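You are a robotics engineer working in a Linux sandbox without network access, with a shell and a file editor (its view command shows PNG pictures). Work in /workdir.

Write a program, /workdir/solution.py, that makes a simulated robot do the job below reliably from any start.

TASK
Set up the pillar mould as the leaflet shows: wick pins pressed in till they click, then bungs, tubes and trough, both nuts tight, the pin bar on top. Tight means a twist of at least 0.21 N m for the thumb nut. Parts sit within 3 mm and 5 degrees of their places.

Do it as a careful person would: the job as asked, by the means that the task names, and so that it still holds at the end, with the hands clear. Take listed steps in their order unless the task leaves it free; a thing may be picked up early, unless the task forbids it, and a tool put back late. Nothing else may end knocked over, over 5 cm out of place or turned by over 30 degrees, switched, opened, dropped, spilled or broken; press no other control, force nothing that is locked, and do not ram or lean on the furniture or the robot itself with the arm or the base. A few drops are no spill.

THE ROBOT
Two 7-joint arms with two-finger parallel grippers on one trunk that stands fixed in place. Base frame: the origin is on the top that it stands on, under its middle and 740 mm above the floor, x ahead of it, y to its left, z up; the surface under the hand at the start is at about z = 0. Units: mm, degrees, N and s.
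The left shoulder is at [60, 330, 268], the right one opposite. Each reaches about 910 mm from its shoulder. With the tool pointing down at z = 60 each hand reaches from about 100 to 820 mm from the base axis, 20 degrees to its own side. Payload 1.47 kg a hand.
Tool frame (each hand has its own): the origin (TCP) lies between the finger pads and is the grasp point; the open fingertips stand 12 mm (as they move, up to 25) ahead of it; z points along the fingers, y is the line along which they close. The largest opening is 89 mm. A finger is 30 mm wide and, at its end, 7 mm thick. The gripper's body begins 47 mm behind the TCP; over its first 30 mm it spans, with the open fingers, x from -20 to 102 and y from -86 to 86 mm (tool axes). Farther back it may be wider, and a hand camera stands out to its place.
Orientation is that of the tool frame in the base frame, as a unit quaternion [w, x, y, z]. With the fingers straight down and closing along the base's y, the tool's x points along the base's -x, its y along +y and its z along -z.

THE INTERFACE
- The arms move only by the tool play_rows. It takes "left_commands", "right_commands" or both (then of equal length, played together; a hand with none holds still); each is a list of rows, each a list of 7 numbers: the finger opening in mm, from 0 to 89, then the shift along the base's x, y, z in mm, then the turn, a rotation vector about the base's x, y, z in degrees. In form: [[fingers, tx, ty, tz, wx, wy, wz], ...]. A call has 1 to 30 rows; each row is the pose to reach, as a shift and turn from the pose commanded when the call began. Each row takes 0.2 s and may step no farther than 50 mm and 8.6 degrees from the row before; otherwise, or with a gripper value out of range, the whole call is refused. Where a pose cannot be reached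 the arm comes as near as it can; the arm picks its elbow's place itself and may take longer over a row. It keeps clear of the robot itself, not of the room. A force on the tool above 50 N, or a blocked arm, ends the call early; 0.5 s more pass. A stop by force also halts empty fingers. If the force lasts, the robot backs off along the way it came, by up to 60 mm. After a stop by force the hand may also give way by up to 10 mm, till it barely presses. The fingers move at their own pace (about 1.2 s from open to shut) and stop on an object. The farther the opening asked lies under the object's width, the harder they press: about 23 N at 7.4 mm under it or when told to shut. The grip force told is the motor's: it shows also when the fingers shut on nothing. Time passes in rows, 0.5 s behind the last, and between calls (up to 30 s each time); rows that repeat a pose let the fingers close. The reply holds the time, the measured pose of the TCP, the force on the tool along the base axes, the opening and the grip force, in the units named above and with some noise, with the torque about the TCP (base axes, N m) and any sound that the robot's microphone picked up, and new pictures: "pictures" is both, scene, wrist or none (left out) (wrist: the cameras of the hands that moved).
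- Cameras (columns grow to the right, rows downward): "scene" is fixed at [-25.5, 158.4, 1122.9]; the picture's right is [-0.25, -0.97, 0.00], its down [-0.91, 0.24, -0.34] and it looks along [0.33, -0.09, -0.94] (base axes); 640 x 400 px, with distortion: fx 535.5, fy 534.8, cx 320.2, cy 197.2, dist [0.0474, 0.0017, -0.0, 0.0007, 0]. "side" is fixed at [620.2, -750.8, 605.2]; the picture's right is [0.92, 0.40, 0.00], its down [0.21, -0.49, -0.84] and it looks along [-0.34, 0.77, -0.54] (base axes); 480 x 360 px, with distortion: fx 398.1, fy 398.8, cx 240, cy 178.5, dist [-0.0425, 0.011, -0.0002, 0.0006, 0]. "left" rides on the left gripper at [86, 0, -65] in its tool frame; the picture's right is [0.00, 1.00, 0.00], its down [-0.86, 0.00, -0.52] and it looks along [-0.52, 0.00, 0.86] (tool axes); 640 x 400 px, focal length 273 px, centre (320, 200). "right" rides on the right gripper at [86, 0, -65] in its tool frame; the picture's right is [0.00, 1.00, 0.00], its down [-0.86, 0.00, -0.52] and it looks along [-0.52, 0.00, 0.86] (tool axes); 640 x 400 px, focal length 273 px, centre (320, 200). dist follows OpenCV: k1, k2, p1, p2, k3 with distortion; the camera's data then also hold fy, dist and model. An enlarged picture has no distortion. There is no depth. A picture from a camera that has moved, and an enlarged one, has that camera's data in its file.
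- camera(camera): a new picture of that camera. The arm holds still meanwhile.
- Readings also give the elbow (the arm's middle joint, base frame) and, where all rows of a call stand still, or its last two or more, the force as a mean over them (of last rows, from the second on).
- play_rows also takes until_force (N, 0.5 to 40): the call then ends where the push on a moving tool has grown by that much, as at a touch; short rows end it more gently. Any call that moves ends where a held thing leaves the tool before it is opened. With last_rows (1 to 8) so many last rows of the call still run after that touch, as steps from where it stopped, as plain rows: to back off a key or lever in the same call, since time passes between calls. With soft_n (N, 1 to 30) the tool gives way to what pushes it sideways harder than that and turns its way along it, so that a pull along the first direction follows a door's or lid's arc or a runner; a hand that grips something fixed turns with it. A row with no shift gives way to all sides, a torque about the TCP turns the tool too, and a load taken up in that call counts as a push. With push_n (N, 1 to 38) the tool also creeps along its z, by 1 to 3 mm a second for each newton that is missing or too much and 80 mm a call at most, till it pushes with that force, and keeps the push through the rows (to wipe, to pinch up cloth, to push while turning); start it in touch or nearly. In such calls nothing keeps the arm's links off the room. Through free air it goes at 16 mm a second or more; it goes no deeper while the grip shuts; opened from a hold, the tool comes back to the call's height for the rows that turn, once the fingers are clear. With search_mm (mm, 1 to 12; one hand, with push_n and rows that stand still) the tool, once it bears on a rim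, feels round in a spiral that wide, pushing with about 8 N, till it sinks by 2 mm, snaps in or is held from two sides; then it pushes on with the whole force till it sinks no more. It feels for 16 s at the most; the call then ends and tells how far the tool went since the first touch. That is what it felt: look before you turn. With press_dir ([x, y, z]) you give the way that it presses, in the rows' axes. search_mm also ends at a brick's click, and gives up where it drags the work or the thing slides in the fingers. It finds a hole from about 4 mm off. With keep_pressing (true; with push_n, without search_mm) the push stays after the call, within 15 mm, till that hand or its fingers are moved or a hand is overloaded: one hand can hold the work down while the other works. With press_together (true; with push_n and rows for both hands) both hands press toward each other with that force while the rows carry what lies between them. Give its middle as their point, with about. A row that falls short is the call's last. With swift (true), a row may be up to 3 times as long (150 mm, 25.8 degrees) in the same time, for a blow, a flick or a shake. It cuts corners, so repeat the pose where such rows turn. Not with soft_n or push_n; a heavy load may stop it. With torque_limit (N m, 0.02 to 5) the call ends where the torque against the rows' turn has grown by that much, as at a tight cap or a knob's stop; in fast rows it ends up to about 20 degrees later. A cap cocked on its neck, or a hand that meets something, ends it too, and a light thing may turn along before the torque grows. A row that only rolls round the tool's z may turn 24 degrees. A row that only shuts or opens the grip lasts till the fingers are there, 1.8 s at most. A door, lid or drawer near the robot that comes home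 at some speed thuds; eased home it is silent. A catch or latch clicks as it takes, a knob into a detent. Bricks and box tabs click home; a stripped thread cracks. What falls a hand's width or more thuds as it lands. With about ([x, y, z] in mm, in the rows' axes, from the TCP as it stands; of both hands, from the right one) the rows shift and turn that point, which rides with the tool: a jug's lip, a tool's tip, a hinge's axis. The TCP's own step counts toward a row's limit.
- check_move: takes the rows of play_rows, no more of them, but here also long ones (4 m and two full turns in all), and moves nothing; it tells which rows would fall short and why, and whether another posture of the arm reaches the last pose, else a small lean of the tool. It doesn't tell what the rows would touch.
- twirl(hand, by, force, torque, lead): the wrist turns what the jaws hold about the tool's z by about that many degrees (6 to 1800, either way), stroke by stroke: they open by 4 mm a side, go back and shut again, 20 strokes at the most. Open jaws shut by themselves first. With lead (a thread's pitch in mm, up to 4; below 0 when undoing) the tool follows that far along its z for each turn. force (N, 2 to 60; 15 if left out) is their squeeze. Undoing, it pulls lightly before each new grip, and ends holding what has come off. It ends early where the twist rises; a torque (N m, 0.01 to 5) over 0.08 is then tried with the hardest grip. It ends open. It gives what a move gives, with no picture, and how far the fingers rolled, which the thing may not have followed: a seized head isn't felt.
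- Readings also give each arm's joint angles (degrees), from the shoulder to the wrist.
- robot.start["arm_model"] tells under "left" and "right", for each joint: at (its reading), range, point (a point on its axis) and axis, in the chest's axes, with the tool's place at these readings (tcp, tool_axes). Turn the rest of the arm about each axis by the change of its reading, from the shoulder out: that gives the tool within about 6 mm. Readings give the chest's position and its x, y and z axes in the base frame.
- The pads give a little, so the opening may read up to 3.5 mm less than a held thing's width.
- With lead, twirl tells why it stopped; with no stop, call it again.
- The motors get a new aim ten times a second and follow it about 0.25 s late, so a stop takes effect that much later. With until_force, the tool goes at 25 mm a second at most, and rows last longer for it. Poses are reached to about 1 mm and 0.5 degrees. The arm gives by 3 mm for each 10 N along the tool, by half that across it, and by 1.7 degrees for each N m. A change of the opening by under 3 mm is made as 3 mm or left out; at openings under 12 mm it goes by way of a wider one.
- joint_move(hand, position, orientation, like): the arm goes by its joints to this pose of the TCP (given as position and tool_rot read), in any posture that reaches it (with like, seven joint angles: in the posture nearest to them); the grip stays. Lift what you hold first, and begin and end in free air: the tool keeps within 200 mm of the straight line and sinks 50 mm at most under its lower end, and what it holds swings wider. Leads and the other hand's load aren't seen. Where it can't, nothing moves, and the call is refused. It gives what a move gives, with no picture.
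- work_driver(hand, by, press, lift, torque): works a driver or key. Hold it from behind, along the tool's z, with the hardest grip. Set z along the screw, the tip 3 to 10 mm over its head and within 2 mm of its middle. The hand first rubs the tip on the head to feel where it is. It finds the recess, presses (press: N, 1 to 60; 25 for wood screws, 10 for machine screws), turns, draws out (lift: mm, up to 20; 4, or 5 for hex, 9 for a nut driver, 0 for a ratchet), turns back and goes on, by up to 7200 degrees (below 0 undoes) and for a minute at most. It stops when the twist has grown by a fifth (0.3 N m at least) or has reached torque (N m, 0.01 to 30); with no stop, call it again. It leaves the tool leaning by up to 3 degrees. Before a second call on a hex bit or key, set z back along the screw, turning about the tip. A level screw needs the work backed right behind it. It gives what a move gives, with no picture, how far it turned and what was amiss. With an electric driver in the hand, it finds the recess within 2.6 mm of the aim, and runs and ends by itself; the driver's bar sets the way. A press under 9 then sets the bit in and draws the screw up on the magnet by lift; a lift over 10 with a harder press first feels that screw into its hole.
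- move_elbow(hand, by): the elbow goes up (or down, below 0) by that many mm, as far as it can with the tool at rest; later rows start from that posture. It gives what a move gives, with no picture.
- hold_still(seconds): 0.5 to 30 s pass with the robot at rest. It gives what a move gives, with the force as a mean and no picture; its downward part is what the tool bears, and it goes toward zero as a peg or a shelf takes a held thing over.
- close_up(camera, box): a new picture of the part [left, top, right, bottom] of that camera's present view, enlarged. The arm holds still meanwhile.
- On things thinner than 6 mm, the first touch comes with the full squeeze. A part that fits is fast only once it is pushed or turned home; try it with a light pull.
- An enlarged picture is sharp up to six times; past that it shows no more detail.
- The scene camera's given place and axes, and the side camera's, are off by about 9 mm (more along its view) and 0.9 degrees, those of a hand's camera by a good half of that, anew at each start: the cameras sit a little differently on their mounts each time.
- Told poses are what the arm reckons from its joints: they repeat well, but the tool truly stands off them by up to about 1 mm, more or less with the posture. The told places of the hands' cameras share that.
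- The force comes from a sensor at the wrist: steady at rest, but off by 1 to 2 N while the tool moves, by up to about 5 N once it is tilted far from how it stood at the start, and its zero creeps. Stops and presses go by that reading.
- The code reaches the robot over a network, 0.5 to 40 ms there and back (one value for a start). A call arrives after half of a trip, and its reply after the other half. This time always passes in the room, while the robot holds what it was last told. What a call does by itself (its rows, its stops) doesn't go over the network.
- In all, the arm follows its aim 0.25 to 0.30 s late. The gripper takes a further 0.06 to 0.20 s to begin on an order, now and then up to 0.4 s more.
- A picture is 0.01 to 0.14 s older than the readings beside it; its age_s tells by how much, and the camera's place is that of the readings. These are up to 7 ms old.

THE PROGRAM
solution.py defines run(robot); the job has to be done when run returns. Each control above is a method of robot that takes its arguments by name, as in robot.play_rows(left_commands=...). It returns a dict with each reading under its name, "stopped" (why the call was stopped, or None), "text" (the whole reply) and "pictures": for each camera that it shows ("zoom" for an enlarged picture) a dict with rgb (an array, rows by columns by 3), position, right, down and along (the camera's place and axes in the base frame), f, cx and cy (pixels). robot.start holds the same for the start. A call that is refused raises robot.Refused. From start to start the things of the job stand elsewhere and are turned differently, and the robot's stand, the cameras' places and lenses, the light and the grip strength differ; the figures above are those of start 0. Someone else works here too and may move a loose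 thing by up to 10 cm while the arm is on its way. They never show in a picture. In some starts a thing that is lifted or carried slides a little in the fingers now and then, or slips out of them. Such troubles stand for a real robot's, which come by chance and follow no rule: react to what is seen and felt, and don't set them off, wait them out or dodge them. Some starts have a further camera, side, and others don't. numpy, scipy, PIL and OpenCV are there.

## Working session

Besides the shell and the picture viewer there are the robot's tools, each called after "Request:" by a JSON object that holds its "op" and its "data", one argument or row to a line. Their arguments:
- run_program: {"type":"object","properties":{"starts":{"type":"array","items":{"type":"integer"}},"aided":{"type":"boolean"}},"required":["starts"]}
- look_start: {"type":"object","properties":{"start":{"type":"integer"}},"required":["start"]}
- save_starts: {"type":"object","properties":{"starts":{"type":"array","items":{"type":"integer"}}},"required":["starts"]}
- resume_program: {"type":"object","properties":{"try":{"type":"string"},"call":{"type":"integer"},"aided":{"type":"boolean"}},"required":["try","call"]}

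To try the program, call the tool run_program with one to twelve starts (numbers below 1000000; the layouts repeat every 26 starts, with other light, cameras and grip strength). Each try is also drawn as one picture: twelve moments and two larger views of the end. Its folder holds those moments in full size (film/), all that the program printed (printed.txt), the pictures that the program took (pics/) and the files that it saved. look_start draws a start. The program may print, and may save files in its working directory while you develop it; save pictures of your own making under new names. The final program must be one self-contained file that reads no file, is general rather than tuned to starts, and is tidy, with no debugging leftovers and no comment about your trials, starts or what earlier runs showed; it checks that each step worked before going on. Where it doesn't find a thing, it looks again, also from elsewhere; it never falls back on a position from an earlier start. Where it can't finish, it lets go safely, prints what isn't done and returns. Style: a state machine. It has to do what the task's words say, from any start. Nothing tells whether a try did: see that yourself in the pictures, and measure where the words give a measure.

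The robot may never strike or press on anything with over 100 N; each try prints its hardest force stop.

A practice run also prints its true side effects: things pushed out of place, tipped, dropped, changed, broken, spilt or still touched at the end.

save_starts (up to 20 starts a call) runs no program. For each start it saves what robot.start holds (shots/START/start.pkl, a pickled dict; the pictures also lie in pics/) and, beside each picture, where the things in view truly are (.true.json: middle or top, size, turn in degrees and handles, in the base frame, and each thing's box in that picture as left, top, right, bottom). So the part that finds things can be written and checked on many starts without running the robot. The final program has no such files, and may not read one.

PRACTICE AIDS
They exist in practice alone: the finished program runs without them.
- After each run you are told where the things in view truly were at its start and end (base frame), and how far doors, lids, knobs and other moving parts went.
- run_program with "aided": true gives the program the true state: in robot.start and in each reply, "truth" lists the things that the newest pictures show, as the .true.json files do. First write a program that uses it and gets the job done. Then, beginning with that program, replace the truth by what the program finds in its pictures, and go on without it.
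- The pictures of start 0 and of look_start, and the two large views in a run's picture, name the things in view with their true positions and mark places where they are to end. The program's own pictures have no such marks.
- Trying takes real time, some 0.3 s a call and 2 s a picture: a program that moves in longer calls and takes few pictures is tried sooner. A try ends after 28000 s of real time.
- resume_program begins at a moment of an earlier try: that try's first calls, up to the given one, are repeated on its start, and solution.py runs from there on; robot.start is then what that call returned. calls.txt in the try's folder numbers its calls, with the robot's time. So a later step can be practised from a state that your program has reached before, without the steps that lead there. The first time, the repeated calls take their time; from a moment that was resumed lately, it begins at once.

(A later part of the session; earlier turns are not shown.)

```bash
cd /workdir && cat src/e_room.py
```

```text
# ---------------------------------------------------------------- the room and the plans

def hand_boxes(opening):
    """The gripper as boxes in the tool frame that run back from it: least and most x, most y, and most z."""
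    inner, reach = opening / 2, finger_reach(opening)
    corner, behind = (np.interp(opening, [0, 28, 62, 89], values) for values in ([56, 65, 78, 87], [40, 44, 56, 68]))
    return np.array([
        [-16, 16, inner + 8, reach], [-16, 16, inner + 13, reach - 9], [-16, 16, inner + 18, reach - 38],  # fingers
        [-8, 8, (inner + 18 + corner) / 2, (reach - behind) / 2 - 12], [-8, 8, corner, 8 - behind],        # their links
        [-22, 22, 50, -47], [-38, 38, 52, -90], [-56, 0, 17, -80], [-48, 48, 48, -150],                    # the body
        [75, 108, 22, -63], [0, 108, 15, -98]]).T                                                          # the camera


HAND_CORNERS = np.array([(x, y, front) for low_x, high_x, half_y, front in (*hand_boxes(70).T, (75, 108, 22, -120))
                         for x in (low_x, high_x) for y in (-half_y, half_y)])


def hand_gaps(points, tool, opening):
    """How far each of these points, given from the TCP, stays from the gripper and from its way there."""
    low_x, high_x, half_y, front = hand_boxes(opening)
    x, y, z = np.moveaxis(points @ tool, -1, 0)[..., None]
    beyond = np.stack([np.maximum(low_x - x, x - high_x), np.abs(y) - half_y, np.maximum(z - front, -300 - z)])
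    return (np.linalg.norm(np.maximum(beyond, 0), axis=0) + np.minimum(beyond.max(0), 0)).min(-1)


def hand_clearance(points, place, tool, opening):
    return float(hand_gaps(points - place, tool, opening).min(initial=99))


def hand_depths(tool, opening):
    """How far the fingertips, and the rest of the gripper, reach under the TCP."""
    low_x, high_x, _, front = hand_boxes(opening)
    depths = -front * tool[2, 2] - np.minimum(low_x * tool[2, 0], high_x * tool[2, 0])
    return depths[0], depths[3:].max()


def column_clearance(place, tool, opening):
    """How far the gripper stays from the axes of the arms' columns; the robot keeps it some 75 mm off."""
    return hand_clearance((COLUMNS + np.arange(0, 270, 10.0)[:, None, None] * UP).reshape(-1, 3), place, tool, opening)


def mast(z):
    """The middle of the camera mast, which leans back, at these heights."""
    return np.stack([-0.15 * np.maximum(z - 60, 0), 0 * z, z], -1)


def grasp_path(thing, tool):
    """The TCP's places on its way to grip a thing: at carrying height, just over it, and at the grip."""
    kind = thing.kind
    grip = thing.point(z=kind.tip) - tool @ [-19 * tool[2, 0], 0, finger_reach(kind.gap)]
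    over = grip + max(30, kind.height - kind.tip + 14) * UP
    return np.array([over + tool[:, 2] * max(CARRY_HEIGHT - over[2], 0) / tool[2, 2], over, grip])


def load_clearance(points, thing, tool):
    """How far these points stay from a thing that is drawn away along a leaning tool."""
    high, over, grip = grasp_path(thing, tool)
    points = points[:, None] - (np.linspace(over, high, 16) - grip)
    beside, under = np.maximum(thing.outline_distance(points), 0), np.minimum(points[..., 2] - thing.centre[2], 0)
    return float(np.hypot(beside, under).min(initial=99))


class Room:
    """What is known of the table: the mould, the loose things, the leaflet and the wall."""

    def __init__(self, hands):
        self.hands, self.base, self.block, self.leaflet = hands, None, None, None
        self.edge, self.loose, self.fitted = COLUMNS[0, 1] + 170, [], set()

    def seated(self, kind, slot, foot=None):
        return Thing(self.base.point(slot, kind.seat if foot is None else foot), self.base.yaw, kind)

    def ahead(self, kind):
        """The room as it will be when this kind's turn comes."""
        room, earlier = copy(self), ORDER[:ORDER.index(kind)]
        room.fitted = {(other, slot) for other in earlier for slot in other.slots}
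        room.loose = [thing for thing in self.loose if thing.kind not in earlier]
        return room

    def standing(self):
        """Everything on the table but the leaflet."""
        mould = [self.seated(kind, slot) for kind, slots in ((POST, STUDS), (SOCKET, SOCKETS)) for slot in slots]
        return [thing for thing in (self.base, self.block, *mould, *(self.seated(*part) for part in self.fitted), *self.loose) if thing]

    def missing(self, kind):
        """How many things of this kind are neither on the mould nor known to lie anywhere."""
        return len(kind.slots) - sum(thing.kind is kind for thing in self.standing())

    def accounts_for(self, found):
        """Whether what was taken for a thing is one that is known, the trough's rim, print on the leaflet, or rests on nothing."""
        others, middle = self.standing(), found.middle()
        offset = middle - self.leaflet_point(0, middle[2])
        printed = middle[2] > 10 and abs(offset @ heading(self.leaflet.yaw)) < 230 and -20 < offset @ heading(self.leaflet.yaw + 90) < 12
        rim = found.kind is PIN and 7 < middle[2] < 26 and self.base.outline_distance(middle) > 0 and any(
            other.kind is TROUGH and other.outline_distance(middle) < 20 and abs(wrap(other.yaw - found.yaw, 180)) < 12 for other in others)
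        under = found.surface() if isinstance(found, Fallen) else found.surface() * [1, 1, 0] + found.centre[2] * UP
        borne = under[:, 2].min() < 7 or any(((other.outline_distance(under) < 14) & (under[:, 2] < other.surface()[:, 2].max() + 7)).any()
                                             for other in others)
        known = any(other.kind is found.kind and apart(other.middle(), middle) < 15 for other in others)
        return known or rim or not borne or printed and not found.kind.long

    def leaflet_point(self, along, z):
        """A point on the leaflet's face, which leans back from its lower edge."""
        return self.leaflet.point(along, z, LEAFLET.width / 2 - 0.65 * z)

    def floor(self, place):
        """The height of the flat top that is under this place."""
        tops = [other.point(z=other.kind.height)[2] for other in self.standing() if other.kind.long and other.outline_distance(place) < 0]
        return max([top for top in tops if top < place[2] + 2], default=0.0)

    def settled(self, pin, pointing):
        """A lying pin as found, made level where it lies on a flat top, and turned to the way it is known to point."""
        middle, axis = pin.middle(), pin.axis
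        level = self.floor(middle + 2 * UP) + PIN.width / 2
        if abs(pin.tilt() - 90) < 2.5 and middle[2] < level + 3:
            middle, axis = at(middle, level), heading(pin.yaw)
        axis = axis if axis @ pointing >= 0 else -axis
        return Fallen(middle - PIN.height / 2 * axis, bearing(axis), PIN, axis, min(axis @ pointing, 1.0))

    def obstacles(self, thing, known_as=None, within=230):
        """Points on all that stands near this thing, but for itself and what it is threaded on."""
        points = [other.surface() for other in self.standing() if other is not known_as and (
            other.kind.long or other in self.loose or isinstance(thing, Fallen)
            or apart(other.centre, thing.centre) > max(thing.kind.width / 2 - 2, 3))]
        ring = heading(np.arange(0, 360, 12.0))
        for z in np.arange(10, 350, 20.0):
            points += [at(column, z) + (54 if 20 < z < 190 else 66) * ring for column in COLUMNS]
            points.append(mast(z) + (52 if z < 120 else 30) * ring)
        along, z = (grid.ravel() for grid in np.meshgrid(np.arange(-150, 151, 15.0), np.arange(5, 350, 25.0)))
        points += [np.c_[thing.centre[0] + along, np.full(len(z), self.edge + WALL_GAP), z], np.c_[np.full(len(z), BACK_WALL), thing.centre[1] + along, z]]
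        points.append(self.leaflet_point(*(grid.reshape(-1, 1) for grid in np.meshgrid(np.linspace(-220, 220, 45), np.linspace(0, 235, 24)))))
        points = np.vstack(points)
        return points[thing.outline_distance(points) < within]

    def arm_is_clear(self, hand, joints, corners=HAND_CORNERS):
        """Whether the arm at these angles keeps off the walls, the mast and the other arm's resting place."""
        points, axes, tcp, tool = hand.chain.forward(joints)
        housings = np.vstack([points[[3, 5]] + 85 * np.abs(axes[[3, 5]]), tcp - 290 * tool[:, 2]]) + 50
        extremes = np.vstack([housings, tcp + corners @ tool.T])[:, :2]
        line = np.vstack([np.linspace(points[3], points[5], 5), points[6], tcp - 70 * tool[:, 2]])
        other = COLUMNS[(1 + hand.side) // 2]
        return ((extremes + 12 < [BACK_WALL, self.edge + WALL_GAP]).all()
                and np.linalg.norm(line - mast(line[:, 2]), axis=1).min() > 105 and np.hypot(*(line - other)[:, :2].T).min() > 245)

    def wrist_is_clear(self, hand, place, tool, obstacles):
        """Whether the wrist and forearm of a leaning hand keep off the table and these points."""
        points, axes, _, _ = hand.chain.forward(hand.posture(place, tool))
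        balls = np.vstack([np.linspace(points[5], points[3], 6), points[5] + np.outer([-50, 50], axes[5]), place - 250 * tool[:, 2]])
        return min(balls[:, 2].min(), np.linalg.norm(obstacles[:, None] - balls, axis=-1).min(initial=99)) > 66

    def admits(self, hand, place, tool, corners=HAND_CORNERS):
        """Whether the arm can take this pose, with room for its elbow to swing aside where it is tightly folded."""
        joints = hand.posture(place, tool)
        if joints is None or abs(joints[6]) > 162 or joints[3] < 38 or not self.arm_is_clear(hand, joints, corners):
            return False
        elbow = hand.chain.forward(joints)[0][3]
        sway = heading(bearing(elbow - hand.shoulder) + np.linspace(-1, 1, 9) * np.interp(joints[3], [168, 176], [0, 40]))
        return (hand.shoulder + apart(elbow, hand.shoulder) * sway)[:, 1].max() + 110 < self.edge + WALL_GAP

    def admits_way(self, hand, poses):
        """Whether the arm can pass through these poses without a turn of its wrist by the long way round."""
        return all(self.admits(hand, *pose) for pose in poses) and np.abs(np.diff([hand.posture(*pose)[6] for pose in poses])).max() < 90

    def staging(self, hand, place, tool):
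        """The nearest place from which the arm can swing freely, or None."""
        outward = hand.azimuth(place)
        shifts = [(length * (1 + abs(np.sin(np.radians(way)))), length * heading(outward + way))
                  for length in range(30, 300, 30) for way in range(0, 360, 30)]
        for _, shift in [(0, 0)] + sorted(shifts, key=lambda one: one[0]):
            spot = place + shift
            if (spot[0] > 150 and min(apart(spot, column) for column in COLUMNS) > 265
                    and apart(spot, hand.shoulder) < 620
                    and all(self.admits(hand, place + share * shift, tool) for share in (1, 0.7, 0.5, 0.3)[:1 + 3 * np.any(shift)])):
                return spot
        return None

    def outlook(self, hand, outward, radius=380.0, lean=-15.0):
        """A pose high over the table, turned outward by this much or as nearly as the room allows."""
        for angle in sorted(range(-80, 75, 5), key=lambda angle: abs(angle - outward)):
            angle *= hand.side
            place, tool = at(hand.shoulder + radius * heading(angle), 380), attitude(angle + 180, lean)
            if self.admits(hand, place, tool):
                break
        return place, tool


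@dataclass
class Plan:
    """Which hand takes which thing, how its tool stands at both ends, and how much room that leaves."""
    hand: Hand
    thing: Thing
    lean: float
    yaw: float
    end_yaw: float
    room: float
    spot: Thing = None      # where the thing is set down on the way; None where it goes to the mould

    @property
    def end_lean(self):
        return self.lean


@dataclass
class Rescue(Plan):
    """A plan for a fallen thing, which the hand grips low down and tips toward upright."""
    grip: np.ndarray = None
    opening: float = 0.0
    tipping: float = 0.0
    drop: np.ndarray = None     # the TCP's place when the thing or a finger meets what it is put on
    slot: float = None          # the socket that a pin goes to
    height: float = None        # of the way there, where it can be a low one

    @property
    def end_lean(self):
        return self.lean + self.tipping


@dataclass
class Shove(Plan):
    """A plan to push a thing into the open with the shut fingers, or to draw it there by its top."""
    start: np.ndarray = None
    stroke: np.ndarray = None
    on_top: bool = False


class Planner:
    """Chooses grips that keep the hand clear of everything, and a stop on the way where one is needed."""
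    LEAST, FAIR, AMPLE = 2.0, 6.0, 14.0
    LEANS = (0.0, -15.0, 15.0, -30.0, 30.0, 40.0)

    LOWEST = {PIN: -2.0, BUNG: 72.0}    # how low the foot of a held part is taken, where that is not its seat

    def __init__(self, room, refused):
        self.room, self.refused = room, refused

    def was_refused(self, hand, thing, lean, yaw, within=25):
        return any(hand is who and lean == how and apart(thing.middle(), where) < 15 and abs(wrap(yaw - way)) < within
                   for who, how, where, way in self.refused)

    def stance(self, hand, thing, lean, yaws, points):
        """The roomiest of these yaws at which the hand reaches the thing, as (room, yaw), or None."""
        if not 70 < apart(thing.centre, hand.shoulder) < 740:
            return None
        ranked = []
        for yaw in yaws:
            if not self.was_refused(hand, thing, lean, yaw, 10):
                tool = attitude(yaw, lean)
                grip = grasp_path(thing, tool)[2]
                free = min(hand_clearance(points, grip, tool, thing.kind.opening), column_clearance(grip, tool, thing.kind.opening) - 60)
                room = min(self.AMPLE, free, load_clearance(points, thing, tool) if lean and thing in self.room.loose else 99)
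                ranked.append((room + 0.3 * min(free, 19) - 0.02 * abs(wrap(yaw - hand.azimuth(thing.centre) - 180)), room, yaw))
        for _, room, yaw in sorted(ranked, reverse=True):
            tool = attitude(yaw, lean)
            high, over, grip = grasp_path(thing, tool)
            if (room >= self.LEAST and all(self.room.admits(hand, place, tool) for place in (grip, high, over, (over + high) / 2))
                    and self.room.staging(hand, high, tool) is not None):
                return room, yaw
        return None

    def vantages(self, place):
        """A hand, and three of its poses from which it sees this place from well apart."""
        best = (-np.inf, None, ())
        for hand in sorted(self.room.hands, key=lambda hand: abs(apart(place, hand.shoulder) - 330)):
            poses = []
            for yaw, back in product(hand.azimuth(place) + 180 + np.arange(-140, 141, 20), (110, 200, 20, 290)):
                spot, tool = at(place - back * heading(yaw), CARRY_HEIGHT), attitude(yaw)
                eye = spot + tool @ CAMERA_AT
                if (min(apart(point, column) for point in np.linspace(place, eye, 12) for column in COLUMNS) > 65
                        and min(apart(spot, column) for column in COLUMNS) > 200 and np.hypot(*spot[:2]) > 150
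                        and self.room.admits(hand, spot, tool) and self.room.staging(hand, spot, tool) is not None):
                    poses.append((spot, tool, eye, abs(back - 110) + 0.1 * abs(apart(spot, hand.shoulder) - 380)))
            for trio in combinations(poses, 3):
                spread = min(250, *(apart(a[2], b[2]) for a, b in combinations(trio, 2))) - 0.2 * sum(one[3] for one in trio)
                best = max(best, (spread, hand, [one[:2] for one in trio]), key=lambda choice: choice[0])
            if best[0] > 190:
                break
        return best[1:]

    def on_mould(self, thing):
        """A plan to grip a thing that is on the mould."""
        ways = (0, 180) if thing.kind.long else (30, -30, 150, -150)
        for hand in sorted(self.room.hands, key=lambda hand: abs(apart(thing.centre, hand.shoulder) - 380)):
            stance = self.stance(hand, thing, 0.0, [thing.yaw + way for way in ways], np.zeros((0, 3)))
            if stance:
                return Plan(hand, thing, 0.0, stance[1], stance[1], stance[0])
        raise Stuck("the mould is out of reach")

    def leans(self, kind):
        return self.LEANS[:3] if kind.long else self.LEANS

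    def pick_yaws(self, thing):
        if thing.kind is PIN:
            return [thing.yaw + way for way in range(0, 360, 15) if abs(wrap(way, 180)) > 20]
        return [thing.yaw, thing.yaw + 180] if thing.kind.long else list(range(0, 360, 15))

    def direct(self, thing, slot, known_as=None):
        """The best plan that takes the thing straight to its place on the mould, or None."""
        kind, plans = thing.kind, []
        target = self.room.seated(kind, slot, self.LOWEST.get(kind))
        here = self.room.obstacles(thing, known_as or thing)
        there = self.room.obstacles(target) if not kind.long else np.zeros((0, 3))
        ways = (0, 180) if kind.long else (30, -30, 150, -150) if kind is not NUT else (60, -60, 120, -120)
        for lean in self.leans(kind) if kind is PIN or kind.long else (0.0,):
            for hand in self.room.hands:
                pick = self.stance(hand, thing, lean, self.pick_yaws(thing), here)
                fit = pick and self.stance(hand, target, lean, [target.yaw + way for way in ways], there)
                if pick and not kind.long and (not fit or fit[0] < self.FAIR):
                    fit = self.stance(hand, target, lean, target.yaw + np.arange(0, 360, 15), there)
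                if fit:
                    plans.append(Plan(hand, thing, lean, pick[1], fit[1], pick[0]))
            if any(plan.room >= self.FAIR for plan in plans):
                break
        return max(plans, default=None, key=lambda plan: plan.room - 0.02 * max(
            apart(place, plan.hand.shoulder) for place in (thing.centre, target.centre)))

    def spots(self, thing, margin=20, spacing=0):
        """Free places on the table for this thing to stand, the nearest first."""
        base, points, given = self.room.base, self.room.obstacles(thing, thing, np.inf), []
        spots = [Thing(base.point(along, 0, across), base.yaw, thing.kind)
                 for along in range(-450, 451, 25) for across in range(-240, 241, 15)]
        fallen = [other.surface() for other in self.room.loose if isinstance(other, Fallen) and other is not thing]
        for spot in sorted(spots, key=lambda spot: apart(spot.centre, thing.middle())):
            if (130 < spot.centre[0] < 540 and min(apart(spot.centre, column) for column in COLUMNS) > 250
                    and spot.centre[1] + spot.kind.length / 2 < self.room.edge - 60 - margin
                    and all(apart(spot.centre, other) > spacing for other in given) and spot.outline_distance(points).min() > margin
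                    and all(spot.outline_distance(other).min() > 80 for other in fallen)):
                given += [spot.centre] * bool(spacing)
                yield spot

    def landings(self, hand, thing, lean):
        """Free places where this hand can stand the thing, each with the tool's yaw there."""
        for spot in self.spots(thing):
            drop = self.stance(hand, spot, lean, self.pick_yaws(spot), self.room.obstacles(spot, thing))
            if drop and drop[0] >= self.FAIR:
                yield spot, drop[1]

    def relay(self, thing, slot, least):
        """A plan that sets the thing down where it can be taken to the mould when its turn comes, or None."""
        here = self.room.obstacles(thing, thing)
        later = Planner(self.room.ahead(thing.kind), self.refused) if thing.kind.long else self
        for lean in self.leans(thing.kind):
            for hand in sorted(self.room.hands, key=lambda hand: apart(thing.centre, hand.shoulder)):
                pick = self.stance(hand, thing, lean, self.pick_yaws(thing), here)
                for spot, yaw in self.landings(hand, thing, lean) if pick and pick[0] >= least else ():
                    onward = later.direct(spot, slot, thing)
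                    if onward and onward.room >= self.FAIR + 4:
                        return Plan(hand, thing, lean, pick[1], yaw, pick[0], spot)
        return None

    def rolling_side(self, bar, tool, known_as):
        """The side to which there is room to tip the bar over with the hand in this attitude, or None."""
        points = self.room.obstacles(bar, known_as)
        return next((side for side in (tool[:, 1], -tool[:, 1])
                     if replace(bar, centre=bar.centre + 20 * side).outline_distance(points).min(initial=99) > 6
                     and hand_clearance(points, bar.centre + 40 * side - finger_reach(0) * tool[:, 2], tool, 0) > 2), None)

    def make_room(self, kind):
        """A plan that moves a long thing which the growing mould would put out of reach, or None."""
        for thing in self.room.loose:
            if thing.kind.long and ORDER.index(thing.kind) > ORDER.index(kind):
                plan = Planner(self.room.ahead(thing.kind), self.refused).direct(thing, 0.0)
                if not plan or plan.room < self.FAIR:
                    plan = self.relay(thing, 0.0, self.FAIR if kind in (PIN, BUNG) else self.LEAST)
                    if plan:
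                        return plan
        return None

    def plan(self, kind, slot):
        """The best way to bring a thing of this kind to this place on the mould, or None."""
        target = self.room.seated(kind, slot)
        things = sorted((thing for thing in self.room.loose if thing.kind is kind and not isinstance(thing, Fallen)),
                        key=lambda thing: apart(thing.centre, target.centre))
        best = None
        for thing in things:
            plan = self.direct(thing, slot)
            if plan and (not best or plan.room - abs(plan.lean) > best.room - abs(best.lean)):
                best = plan
            if best and best.room >= self.AMPLE and not best.lean:
                break
        if kind is PIN or best and best.room >= self.FAIR:
            return best
        leasts = (self.FAIR,) if best else (self.FAIR, self.LEAST)
        return next(filter(None, (self.relay(thing, slot, least) for least in leasts for thing in things)), best)
```

```bash
cd /workdir && cat src/e_upright.py src/d_arm.py
```

```text
class Rescuer(Planner):
    """Plans for things that have fallen: stand them up, or first lay them where there is room for that."""
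    STATIONS = {PIN: (105, 118, 90, 67, 40, 25, 12), BUNG: (3,), TUBE: (62, 45, 75, 25), NUT: (18,)}    # where along it a part is gripped
    SINKS = {PIN: (12, 8, 5), BUNG: (13, 8, 3, -1.5), TUBE: (13, 8, 3, -2), NUT: (12, 8, 2, -2)}    # how far the fingertips go under that
    TIPPINGS = {PIN: (0,), BUNG: (12, 28), TUBE: (0,), NUT: (0, 10)}                            # how far from upright it may be left

    def turns(self, thing):
        """Ways to hold and tip the thing, as (cost, yaw, lean, tipping, whether that raises it)."""
        tilt, kind = thing.tilt(), thing.kind
        across = [(thing.yaw, 1), (thing.yaw + 180, -1)]
        every = [(yaw, way) for yaw in range(0, 360, 20) for way in (1, -1)]
        amounts = [(0, 85), (4, 70)] if tilt > 135 else [(short / 4, max(tilt - short, 0)) for short in self.TIPPINGS[kind]]
        for lean in (35, 25, 15, 0, -15, -30, -45, -55) + (45, 8, -8) * (kind is PIN):
            for (yaw, way), (cost, amount) in product(every if tilt > 160 else across, amounts):
                end = lean + way * amount
                if -66 < end < 60 and (thing.sure > 0.7 or kind is not PIN):
                    yield cost + max(abs(lean + 8), abs(end + 8)) / 5 - 9, yaw, lean, way * amount, True
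            for yaw, way in every[::2] if kind in BORES else across:
                askew = abs(wrap(yaw - thing.yaw, 180)) * (tilt < 160)
                yield 25 + abs(lean) / 4 + 0.1 * askew, yaw, lean, way * (tilt - 90) * (kind is PIN), False

    def is_firm(self, thing, pad, tool, raises):
        """Whether the pads have enough of the thing when its gripped point is at this place from the fingertips."""
        if thing.kind is PIN:
            shaft = pad + np.arange(-30, 30)[:, None] * (thing.axis @ tool)
            return np.count_nonzero((np.abs(shaft[:, 0]) < 15) & (shaft[:, 2] < 0)) > 13
        return abs(pad[0]) < 12.5 and pad[2] < -3 or not (pad[0] or raises)

    def grips(self, thing, raising_only):
        """Plans without a hand or an end for every grip that clears the things round it, the best first."""
        kind, points, ranked = thing.kind, self.room.obstacles(thing, thing, 180), []
        for side in (thing, thing.end_for_end()) if kind is TUBE else (thing,):
            for (cost, yaw, lean, tipping, raises), station in product(self.turns(side), self.STATIONS[kind]):
                if station < {PIN: 85, TUBE: 40}.get(kind, 0) if raises else raising_only:
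                    continue
                tool, point = attitude(yaw, lean), side.point(z=station)
                deepest = max(point[2] - self.room.floor(point) - 1.5, 2)
                cost += abs(station - (self.STATIONS[kind][0] if raises else kind.height / 2)) / 8
                sinks = {min(sink, deepest) for sink in self.SINKS[kind]}
                for sink, play, slide in product(sinks, (14, 8), (0, -7, 7) if kind in BORES else (0,)):
                    inset, opening = sink / (abs(tool[2, 0]) - tool[2, 2]), kind.width + play
                    pad = np.array([np.sign(lean) * (15 - inset), 0, -inset]) + slide * heading(yaw) @ tool
                    grip = point - tool @ (pad + [0, 0, finger_reach(kind.width)])
                    if self.is_firm(side, pad, tool, raises) and grip[2] - hand_depths(tool, opening)[1] > 8:
                        room = min(hand_clearance(points[points[:, 2] > point[2] - sink + 0.5], grip, tool, opening), 10)
                        if room >= 1.5:
                            ranked.append((cost - room + (abs(slide) - play - sink) / 2,
                                           Rescue(None, side, lean, yaw, 0.0, room, None, grip, opening, tipping)))
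        return [plan for _, plan in sorted(ranked, key=lambda one: one[0])]

    def allows(self, hand, place, tool, points):
        """Whether the hand can come straight down to this pose."""
        high = at(place, CARRY_HEIGHT)
        return (all(self.room.admits(hand, spot, tool, np.zeros(3)) for spot in (place, high))
                and min(hand_clearance(points, place + rise * UP, tool, 20) for rise in (40, 70, 100)) > 0
                and column_clearance(place, tool, 30) > 76
                and (tool[2, 2] < -0.95 or self.room.wrist_is_clear(hand, place, tool, points))
                and self.room.staging(hand, high, tool) is not None)

    def moved(self, plan, tool):
        """The held thing with the TCP at the origin and the tool turned to this attitude."""
        spin = tool @ attitude(plan.yaw, plan.lean).T
        return Fallen(spin @ (plan.thing.centre - plan.grip), bearing(spin @ plan.thing.axis), plan.thing.kind, spin @ plan.thing.axis)

    def can_raise(self, laid, known_as):
        """Whether the thing could be raised in one go if it lay like this."""
        room = copy(self.room)
        room.loose = [other for other in room.loose if other is not known_as] + [laid]
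        return bool(Rescuer(room, self.refused).rescue(laid, onward=True))

    def low_way(self, plan, points):
        """The least height at which the held thing can go straight to where it is put down, or None."""
        for height in max(plan.grip[2], plan.drop[2]) + np.array([35, 70, 110]):
            poses = poses_between(at(plan.grip, height), attitude(plan.yaw, plan.lean), at(plan.drop, height), attitude(plan.end_yaw, plan.end_lean), 13)
            loads = (place + self.moved(plan, tool).surface()[::3] for place, tool in poses)
            if (all(hand_clearance(points, place, tool, plan.opening) > self.FAIR and column_clearance(place, tool, plan.opening) > 80 for place, tool in poses)
                    and all(load[:, 2].min() > 12 and cdist(load, points).min() > 14 for load in loads)
                    and self.room.admits_way(plan.hand, poses) and all(self.room.wrist_is_clear(plan.hand, *pose, points) for pose in poses)):
                return height
        return None

    def into_socket(self, plan):
        for slot in sorted((slot for slot in SOCKETS if (PIN, slot) not in self.room.fitted), key=abs):
            target = self.room.seated(PIN, slot)
            points = self.room.obstacles(target, None, 400)
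            for way in (90, -90, 70, -70, 110, -110, 50, -50, 130, -130, 30, -30, 150, -150):
                tool = attitude(target.yaw + way, plan.end_lean)
                place = target.centre - self.moved(plan, tool).centre
                if hand_clearance(points, place, tool, PIN.opening) > self.FAIR and self.allows(plan.hand, place, tool, points):
                    return replace(plan, end_yaw=target.yaw + way, slot=slot)
        return None

    def onto_rest(self, plan, known_as):
        """A plan that lays the pin across a long thing, where the fingers can get a deep enough grip to raise it."""
        rests = [other for other in (self.room.block, *self.room.loose) if other.kind.long]
        places = [(rest, share * min(rest.kind.length - 60, 200), rest.yaw + way) for share, way, rest in
                  product((0.1, -0.1, 0.3, -0.3, 0.5, -0.5), (90, -90, 60, -60, 120, -120), rests)]
        for rest, along, yaw in sorted(places, key=lambda one: abs(wrap(one[2] - one[0].yaw - 90, 180)) - one[0].kind.width / 4):
            middle = rest.point(along, rest.kind.height + PIN.width / 2)
            laid = Fallen(middle - PIN.height / 2 * heading(yaw), yaw, PIN, heading(yaw), 1.0)
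            points, end_yaw = self.room.obstacles(laid, known_as, 400), yaw + plan.yaw - plan.thing.yaw
            tool, above = attitude(end_yaw, plan.end_lean), points[points[:, 2] > middle[2] - 1.5]
            drop = middle - self.moved(plan, tool).middle()
            if (laid.outline_distance(above).min() > 20 and hand_clearance(above, drop, tool, plan.opening + 6) > self.FAIR
                    and hand_clearance(points, drop + 2 * UP, tool, plan.opening) > 0 and self.allows(plan.hand, drop, tool, points)):
                if self.can_raise(laid, known_as):
                    return replace(plan, end_yaw=end_yaw, spot=laid, drop=drop)
        return None

    def table_ends(self, plan, known_as):
        """The plan with each of its possible ends on the table, the nearest first."""
        hand = plan.hand
        tried = [where for _, _, where, _ in self.refused] + [known_as.middle()]
        within_reach = (spot for spot in self.spots(known_as, 42, 40) if 200 < apart(spot.centre, hand.shoulder) < 560
                        and (plan.tipping or min(apart(spot.centre, where) for where in tried) > 70))
        for spot in islice(within_reach, 20):
            points, outward = self.room.obstacles(spot, known_as, 400), hand.azimuth(spot.centre)
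            yaws = [plan.yaw, *outward + 180 + np.array([0, 35, -35, 70, -70])]
            if not plan.tipping:    # along the table there is most room to tip it later
                yaws = self.room.base.yaw + plan.yaw - plan.thing.yaw + np.array([0, 180, 45, -45, 135, -135])
            for yaw in yaws:
                tool = attitude(yaw, plan.end_lean)
                held, (tips, body) = self.moved(plan, tool), hand_depths(tool, plan.opening)
                drop = at(spot.centre - held.middle(), max(tips, -held.surface()[:, 2].min()))
                if (drop[2] - body > 6 and hand_clearance(points, drop, tool, plan.opening) > self.FAIR
                        and self.allows(hand, drop, tool, points)):
                    yield replace(plan, end_yaw=yaw, spot=replace(held, centre=drop + held.centre), drop=drop)

    def onto_table(self, plan, known_as):
        """A plan that stands the thing on the table, or lays it there; best of all so that it can be raised next."""
        ends = list(islice(self.table_ends(plan, known_as), 1 if plan.tipping else 40))
        return next(chain((end for end in ends if plan.tipping or self.can_raise(end.spot, known_as)), ends), None)

    def rescue(self, thing, onward=False):
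        """The best plan for this fallen thing, or None; onward asks for one that takes a pin straight to a socket."""
        points, failed = self.room.obstacles(thing, thing, 400), Counter()
        hands = sorted(self.room.hands, key=lambda hand: abs(apart(thing.middle(), hand.shoulder) - 380))
        for grip, hand in product(self.grips(thing, onward), hands):
            tool, attempt = attitude(grip.yaw, grip.lean), (hand, round(grip.yaw), grip.lean, grip.tipping)
            raised = self.moved(grip, attitude(0, grip.end_lean)).tilt() < 1 if thing.kind is PIN else grip.tipping
            if (failed[attempt] < 2 and (grip.room > 4 or not onward) and apart(grip.grip, hand.shoulder) < 760
                    and not self.was_refused(hand, thing, grip.lean, grip.yaw)):
                failed[attempt] += 1
                plan = replace(grip, hand=hand)
                if self.allows(hand, plan.grip, tool, points):
                    plan = self.onto_table(plan, thing) if thing.kind is not PIN else self.into_socket(plan) if raised else self.onto_rest(plan, thing)
                    if plan and plan.spot and not onward and apart(plan.grip, plan.drop) < 250:
                        plan.height = self.low_way(plan, points)
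                    if plan:
                        return plan
        return None

    def clear_round(self, thing):
        """A plan that takes away a part which stands close by a fallen thing, or None."""
        close = (other for other in self.room.loose if other.kind is not PIN and not isinstance(other, Fallen)
                 and other.outline_distance(thing.middle()) > 0 and other.outline_distance(thing.surface()).min() < 32)
        return next(filter(None, (self.relay(other, other.kind.slots[0], self.LEAST) for other in close)), None)

    def openings(self, thing, points):
        """Strokes that take the thing, or the leading end of a pin, to where there is more room, as (cost, bearing, length)."""
        under = points[(thing.outline_distance(points) < 0) & (points[:, 2] < thing.middle()[2] + 10), 2]
        level = max(thing.body()[:, 2].min() + 3, under.max(initial=0) + 1)
        beside = points[points[:, 2] > level]
        least = min(thing.outline_distance(beside).min(initial=0), 0) - 1.5
        for way in np.r_[0:360:20, thing.yaw + np.arange(0, 360, 90)]:
            lengthwise = thing.kind is PIN and abs(wrap(way - thing.yaw, 180)) < 10
            front = Thing(thing.middle() + 50 * heading(way), way, PIN) if lengthwise else thing
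            for length in range(5, 200 if lengthwise else 80, 5):
                shifted, place = beside - length * heading(way), front.middle() + length * heading(way)
                if thing.outline_distance(shifted).min(initial=0) < least or place[1] < self.room.edge - 1150:
                    break
                if length in (20, 35, 55, 75, 105, 135, 165, 195) and place[0] > 40:
                    rooms = [(part.outline_distance(shifted) - 0.15 * np.minimum(beside[:, 2], 150)).min(initial=45) for part in (thing, front)]
                    yield 0.1 * length - 0.3 * rooms[0] - 0.7 * rooms[1], way, length

    def contacts(self, thing):
        """Ways to set the fingers to a thing, as (cost, twist from the stroke, lean, station on it, offset aside, overlap)."""
        shares = (0.5, 0.15, 0.85) if isinstance(thing, Fallen) and thing.kind in FLANKS else (0.5,)
        overlaps = (0,) if thing.kind is PIN else (0, 10, 22)
        for twist, lean, share, overlap in product(range(0, 360, 45), (0, 20, -20, 38, -38, -55), shares, overlaps):
            cost = abs(lean) / 6 + 4 * bool(twist % 180) + 12 * abs(share - 0.5) + 1.2 * overlap
            broadside = thing.kind is PIN and twist % 180 == 90 and not lean
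            for aside in (0, 5, -5, 10, -10, 14, -14) if broadside else (0,):
                yield cost + abs(aside) / 3 - 10 * broadside, twist, lean, share * thing.kind.height, aside, overlap

    def shove(self, thing):
        """The best plan that moves a thing which cannot be gripped toward the open, or None."""
        points, body = self.room.obstacles(thing, thing, 400), thing.body()
        near = points[thing.outline_distance(points) < 260]
        hands = sorted(self.room.hands, key=lambda hand: abs(apart(thing.middle(), hand.shoulder) - 380))
        options = product(sorted(self.openings(thing, near))[:60], self.contacts(thing))
        barred = set()
        for (_, way, length), (_, twist, lean, station, aside, overlap) in sorted(options, key=lambda pair: pair[0][0] + pair[1][0]):
            yaw, forward, point = way + twist, heading(way), thing.point(z=station)
            tool = attitude(yaw, lean)
            tip = tool @ [15 * np.sign(lean), 0, finger_reach(0)]
            lane = body[np.abs((body - point) @ heading(way + 90) - aside) < 8 + abs(aside)]
            back = ((point - lane) @ forward).max() + 3 + 9 * abs(tool[:, 1] @ forward) + 16 * abs(tool[:, 0] @ forward) * (not lean) - overlap
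            low = max(self.room.floor(point) + 0.5, lane[:, 2].min() + 0.2 * thing.kind.width - 0.5)
            start = at(point - back * forward + aside * heading(way + 90), low) - tip
            starts = start + np.arange(0, 36 if overlap else 1, 3.0)[:, None] * UP
            free = hand_gaps(body - starts[:, None], tool, 0).min(1) > (-3 if overlap else 1)
            start = starts[free.argmax()]
            stroke = (min(length, 28) if free.argmax() else length + 3) * forward
            higher = near[near[:, 2] > start[2] + tip[2] - 0.3]
            if free.any() and start[2] - hand_depths(tool, 0)[1] > 8 and all(
                    hand_clearance(higher, place, tool, 0) > 1.5 for place in np.linspace(start, start + stroke, 3 + length // 20)):
                for hand in hands:
                    attempt = hand, round(yaw % 360 / 10), lean, length > 75
                    if attempt not in barred and not self.was_refused(hand, thing, lean, yaw):
                        barred.add(attempt)
                        if all(self.allows(hand, place, tool, points) for place in (start, start + stroke)):
                            return Shove(hand, thing, lean, yaw, yaw, 0.0, None, start, stroke, bool(free.argmax()))
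        return None
# ---------------------------------------------------------------- the arms

class Chain:
    """One arm's kinematics, from the model that the robot gives at the start."""

    def __init__(self, start, name):
        model, chest = start["arm_model"][name], np.array(start["chest position"], float)
        to_base = np.array(start["chest axes"], float).T
        self.zero, self.limits = np.array(model["at"], float), np.array(model["range"], float)
        self.points = np.array(model["point"], float) @ to_base.T + chest
        self.axes = np.array(model["axis"], float) @ to_base.T
        self.axes /= np.linalg.norm(self.axes, axis=1, keepdims=True)
        self.tcp = to_base @ model["tcp"] + chest
        self.tool = Rotation.from_matrix(to_base @ np.array(model["tool_axes"], float).T).as_matrix()

    def forward(self, joints):
        """The joints' points and axes, the TCP and the tool's axes at these angles."""
        turns = turn(self.axes * (joints - self.zero)[:, None])
        spin, shift, points, axes = np.eye(3), np.zeros(3), [], []
        for point, axis, own in zip(self.points, self.axes, turns):
            points.append(spin @ point + shift)
            axes.append(spin @ axis)
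            spin = spin @ own
            shift = points[-1] - spin @ point
        return np.array(points), np.array(axes), spin @ self.tcp + shift, spin @ self.tool

    def inverse(self, place, tool, seed, locked=2):
        """Angles near the seed that reach the pose without rolling the upper arm, or None."""
        joints = np.array(seed, float)
        freedom = np.where(np.arange(7) == locked, 0.02, 1.0)
        for _ in range(40):
            points, axes, tcp, now = self.forward(joints)
            miss = np.r_[(place - tcp) / 300, np.radians(turn_of(tool @ now.T))]
            if np.linalg.norm(miss) < 1e-3:
                joints[6] = wrap(joints[6])
                inside = (joints > self.limits[:, 0] + 2) & (joints < self.limits[:, 1] - 2)
                return joints if inside.all() else None
            slope = np.vstack([np.cross(axes, tcp - points).T / 300, axes.T]) * freedom
            step = np.degrees(freedom * (slope.T @ np.linalg.solve(slope @ slope.T + 1e-3 * np.eye(6), miss)))
            joints += step * min(1.0, 25 / np.abs(step).max())
        return None


class Stuck(Exception):
    """The job cannot go on."""


class Slipped(Exception):
    """The held thing has left the fingers."""


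class Ear:
    """Keeps count of the pins that are home by their sounds: a snap as one goes in, a pop as one springs out."""

    def __init__(self):
        self.home, self.last = 0, None

    def hear(self, text):
        for self.last in re.findall(r"snap|pop", " ".join(re.findall(r"heard: (.*)", text))):
            self.home += 1 if self.last == "snap" else -1


class Hand:
    """One arm with its gripper and camera. It keeps the pose last commanded as its aim."""

    def __init__(self, robot, name, ear):
        self.robot, self.name, self.side = robot, name, 1 if name == "left" else -1
        self.chain = Chain(robot.start, name)
        self.shoulder = at(self.chain.points[0], 0)
        self.mount, self.wood, self.opening, self.loaded, self.ear = np.zeros(6), None, 89.0, False, ear
        self.read(robot.start)
        self.aim, self.aim_tool = self.place, self.tool

    def read(self, reply):
        w, x, y, z = reply[self.name + "_tool_rot"]
        self.place, self.tool = np.array(reply[self.name + "_position"], float), Rotation.from_quat([x, y, z, w]).as_matrix()
        self.joints, self.gap = np.array(reply[self.name + "_joint angles"], float), reply[self.name + "_finger_gap"]
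        self.stopped, self.text = reply["stopped"], reply["text"]
        self.touched = "as much as was asked" in self.text
        self.ear.hear(self.text)
        if self.loaded and ("left the tool" in self.text or self.gap < self.opening + 1.5):
            self.aim, self.aim_tool, self.loaded = self.place, self.tool, False
            raise Slipped

    def follow(self, reply, place, tool, straight=True):
        """Takes in the reply to a move toward this pose, and tells whether the hand got there.

        The motors ignore the last millimetre of a move, so only a miss across its way corrects the aim.
        """
        way = place - self.aim
        self.read(reply)
        miss, twist = self.place - place, turn_of(self.tool @ tool.T)
        short = way * (miss @ way) / max(way @ way, 1.0)
        arrived = not self.stopped and np.linalg.norm(miss) < 4 and np.linalg.norm(twist) < 2
        if arrived:
            trust = (0.3 if np.linalg.norm(miss - short) < 1 else 0.7) * (straight and np.linalg.norm(way) > 5)
            self.aim, self.aim_tool = place + trust * (miss - short), turn(trust * twist) @ tool
        elif self.touched and np.linalg.norm(twist) < 2:
            self.aim, self.aim_tool = place + short, tool
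        else:
            self.aim, self.aim_tool = self.place, self.tool
        return arrived

    def is_at(self, place, tool):
        return np.linalg.norm(place - self.aim) < 1.5 and np.linalg.norm(turn_of(tool @ self.aim_tool.T)) < 0.7

    def eye(self):
        return self.place + self.tool @ (CAMERA_AT + self.mount[:3])

    def azimuth(self, place):
        return bearing(place - self.shoulder)

    def posture(self, place, tool):
        """The joint angles for this pose with the arm in an upright plane, or None."""
        return self.chain.inverse(place, tool, [-self.side * self.azimuth(place), -10, 0, 140, 0, 50, 0])

    def row(self, place, tool):
        return [float(value) for value in (self.opening, *(place - self.aim), *turn_of(tool @ self.aim_tool.T))]

    def reaches(self, places, tool):
        reply = self.robot.check_move(**{self.name + "_commands": [self.row(place, tool) for place in places]})
        return "fall short" not in reply["text"]

    def move(self, place, tool=None, step=40.0, **options):
        """Goes straight to the pose, step mm a row; False where it was stopped or fell short."""
        tool = self.aim_tool if tool is None else tool
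        while True:
            whole = np.array(self.row(place, tool))
            if np.abs(whole[1:]).max() < 0.12:
                return True
            count = int(max(1, np.ceil(np.linalg.norm(whole[1:4]) / step), np.ceil(np.linalg.norm(whole[4:]) / 7.5)))
            rows = [np.r_[whole[0], whole[1:] * k / count] for k in range(1, min(count, 30) + 1)]
            reply = self.robot.play_rows(**{self.name + "_commands": [row.tolist() for row in rows]}, **options)
            arrived = self.follow(reply, self.aim + rows[-1][1:4], turn(rows[-1][4:]) @ self.aim_tool)
            if not arrived or count <= 30:
                return arrived

    def feel(self, place, tool=None, force=4.0, step=5.0):
        """Goes slowly to the pose; False where it touched something on the way."""
        return self.move(place, tool, step, until_force=force)

    def push(self, place, tool, force):
        """Presses down for a moment, steering back to this pose, off which the load bends the arm."""
        shift, twist = at(place - self.place, 0), turn_of(tool @ self.tool.T)
        rows = [[self.opening, *map(float, share * np.r_[shift, twist])] for share in (0.4, 0.8, 1, 1)]
        self.read(self.robot.play_rows(**{self.name + "_commands": rows}, push_n=force, press_dir=[0, 0, -1]))
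        self.aim, self.aim_tool = at(self.aim + shift, self.place[2]), turn(twist) @ self.aim_tool

    def wipe(self, stroke, force, **options):
        """Moves level by this stroke while it presses down."""
        shares = np.r_[0, 0, np.linspace(0, 1, int(np.clip(np.linalg.norm(stroke) / 2.5, 2, 28)))]
        rows = [[self.opening, *map(float, share * stroke), 0.0, 0.0, 0.0] for share in shares]
        self.read(self.robot.play_rows(**{self.name + "_commands": rows}, push_n=force, press_dir=[0, 0, -1], **options))
        self.aim, self.aim_tool = self.place, self.tool

    def swing(self, place, tool):
        """Goes by the joints to the pose; False where the arm finds no way."""
        x, y, z, w = Rotation.from_matrix(tool).as_quat().tolist()
        try:
            reply = self.robot.joint_move(hand=self.name, position=place.tolist(), orientation=[w, x, y, z],
                                          like=self.posture(place, tool).tolist())
        except self.robot.Refused:
            self.stopped = None
            return False
        if not reply["stopped"]:
            self.read(reply)
            reply = self.robot.hold_still(seconds=0.5)
        return self.follow(reply, place, tool, straight=False)

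    def grip(self, opening):
        self.opening, self.loaded = float(opening), False
        self.read(self.robot.play_rows(**{self.name + "_commands": [self.row(self.aim, self.aim_tool)] * 2}))

    def twirl(self, **options):
        self.read(self.robot.twirl(hand=self.name, **options))
        self.aim, self.aim_tool, self.opening = self.place, self.tool, float(self.gap)

    def look(self, target=None, span=None):
        """A picture: the whole view, or enlarged so that it shows span mm round the target."""
        seen = None if target is None else (turn(self.mount[3:]) @ CAMERA_AXES
                                            @ (self.tool.T @ (target - self.place) - CAMERA_AT - self.mount[:3]))
        size = 40 if seen is None else int(np.clip(np.ceil(FOCAL * span / max(seen[2], 1) / 5), 7, 40))
        if size == 40:
            reply = self.robot.camera(camera=self.name)
        else:
            half = size * np.array([8, 5])
            middle = np.clip(PICTURE / 2 + FOCAL * seen[:2] / seen[2], half, PICTURE - half).astype(int)
            reply = self.robot.close_up(camera=self.name, box=[*map(int, middle - half), *map(int, middle + half)])
        view = View(reply["pictures"][self.name if size == 40 else "zoom"], self.place, self.gap, self.mount)
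        if self.wood is not None:
            view.wood[:2] = self.wood
        return view
```

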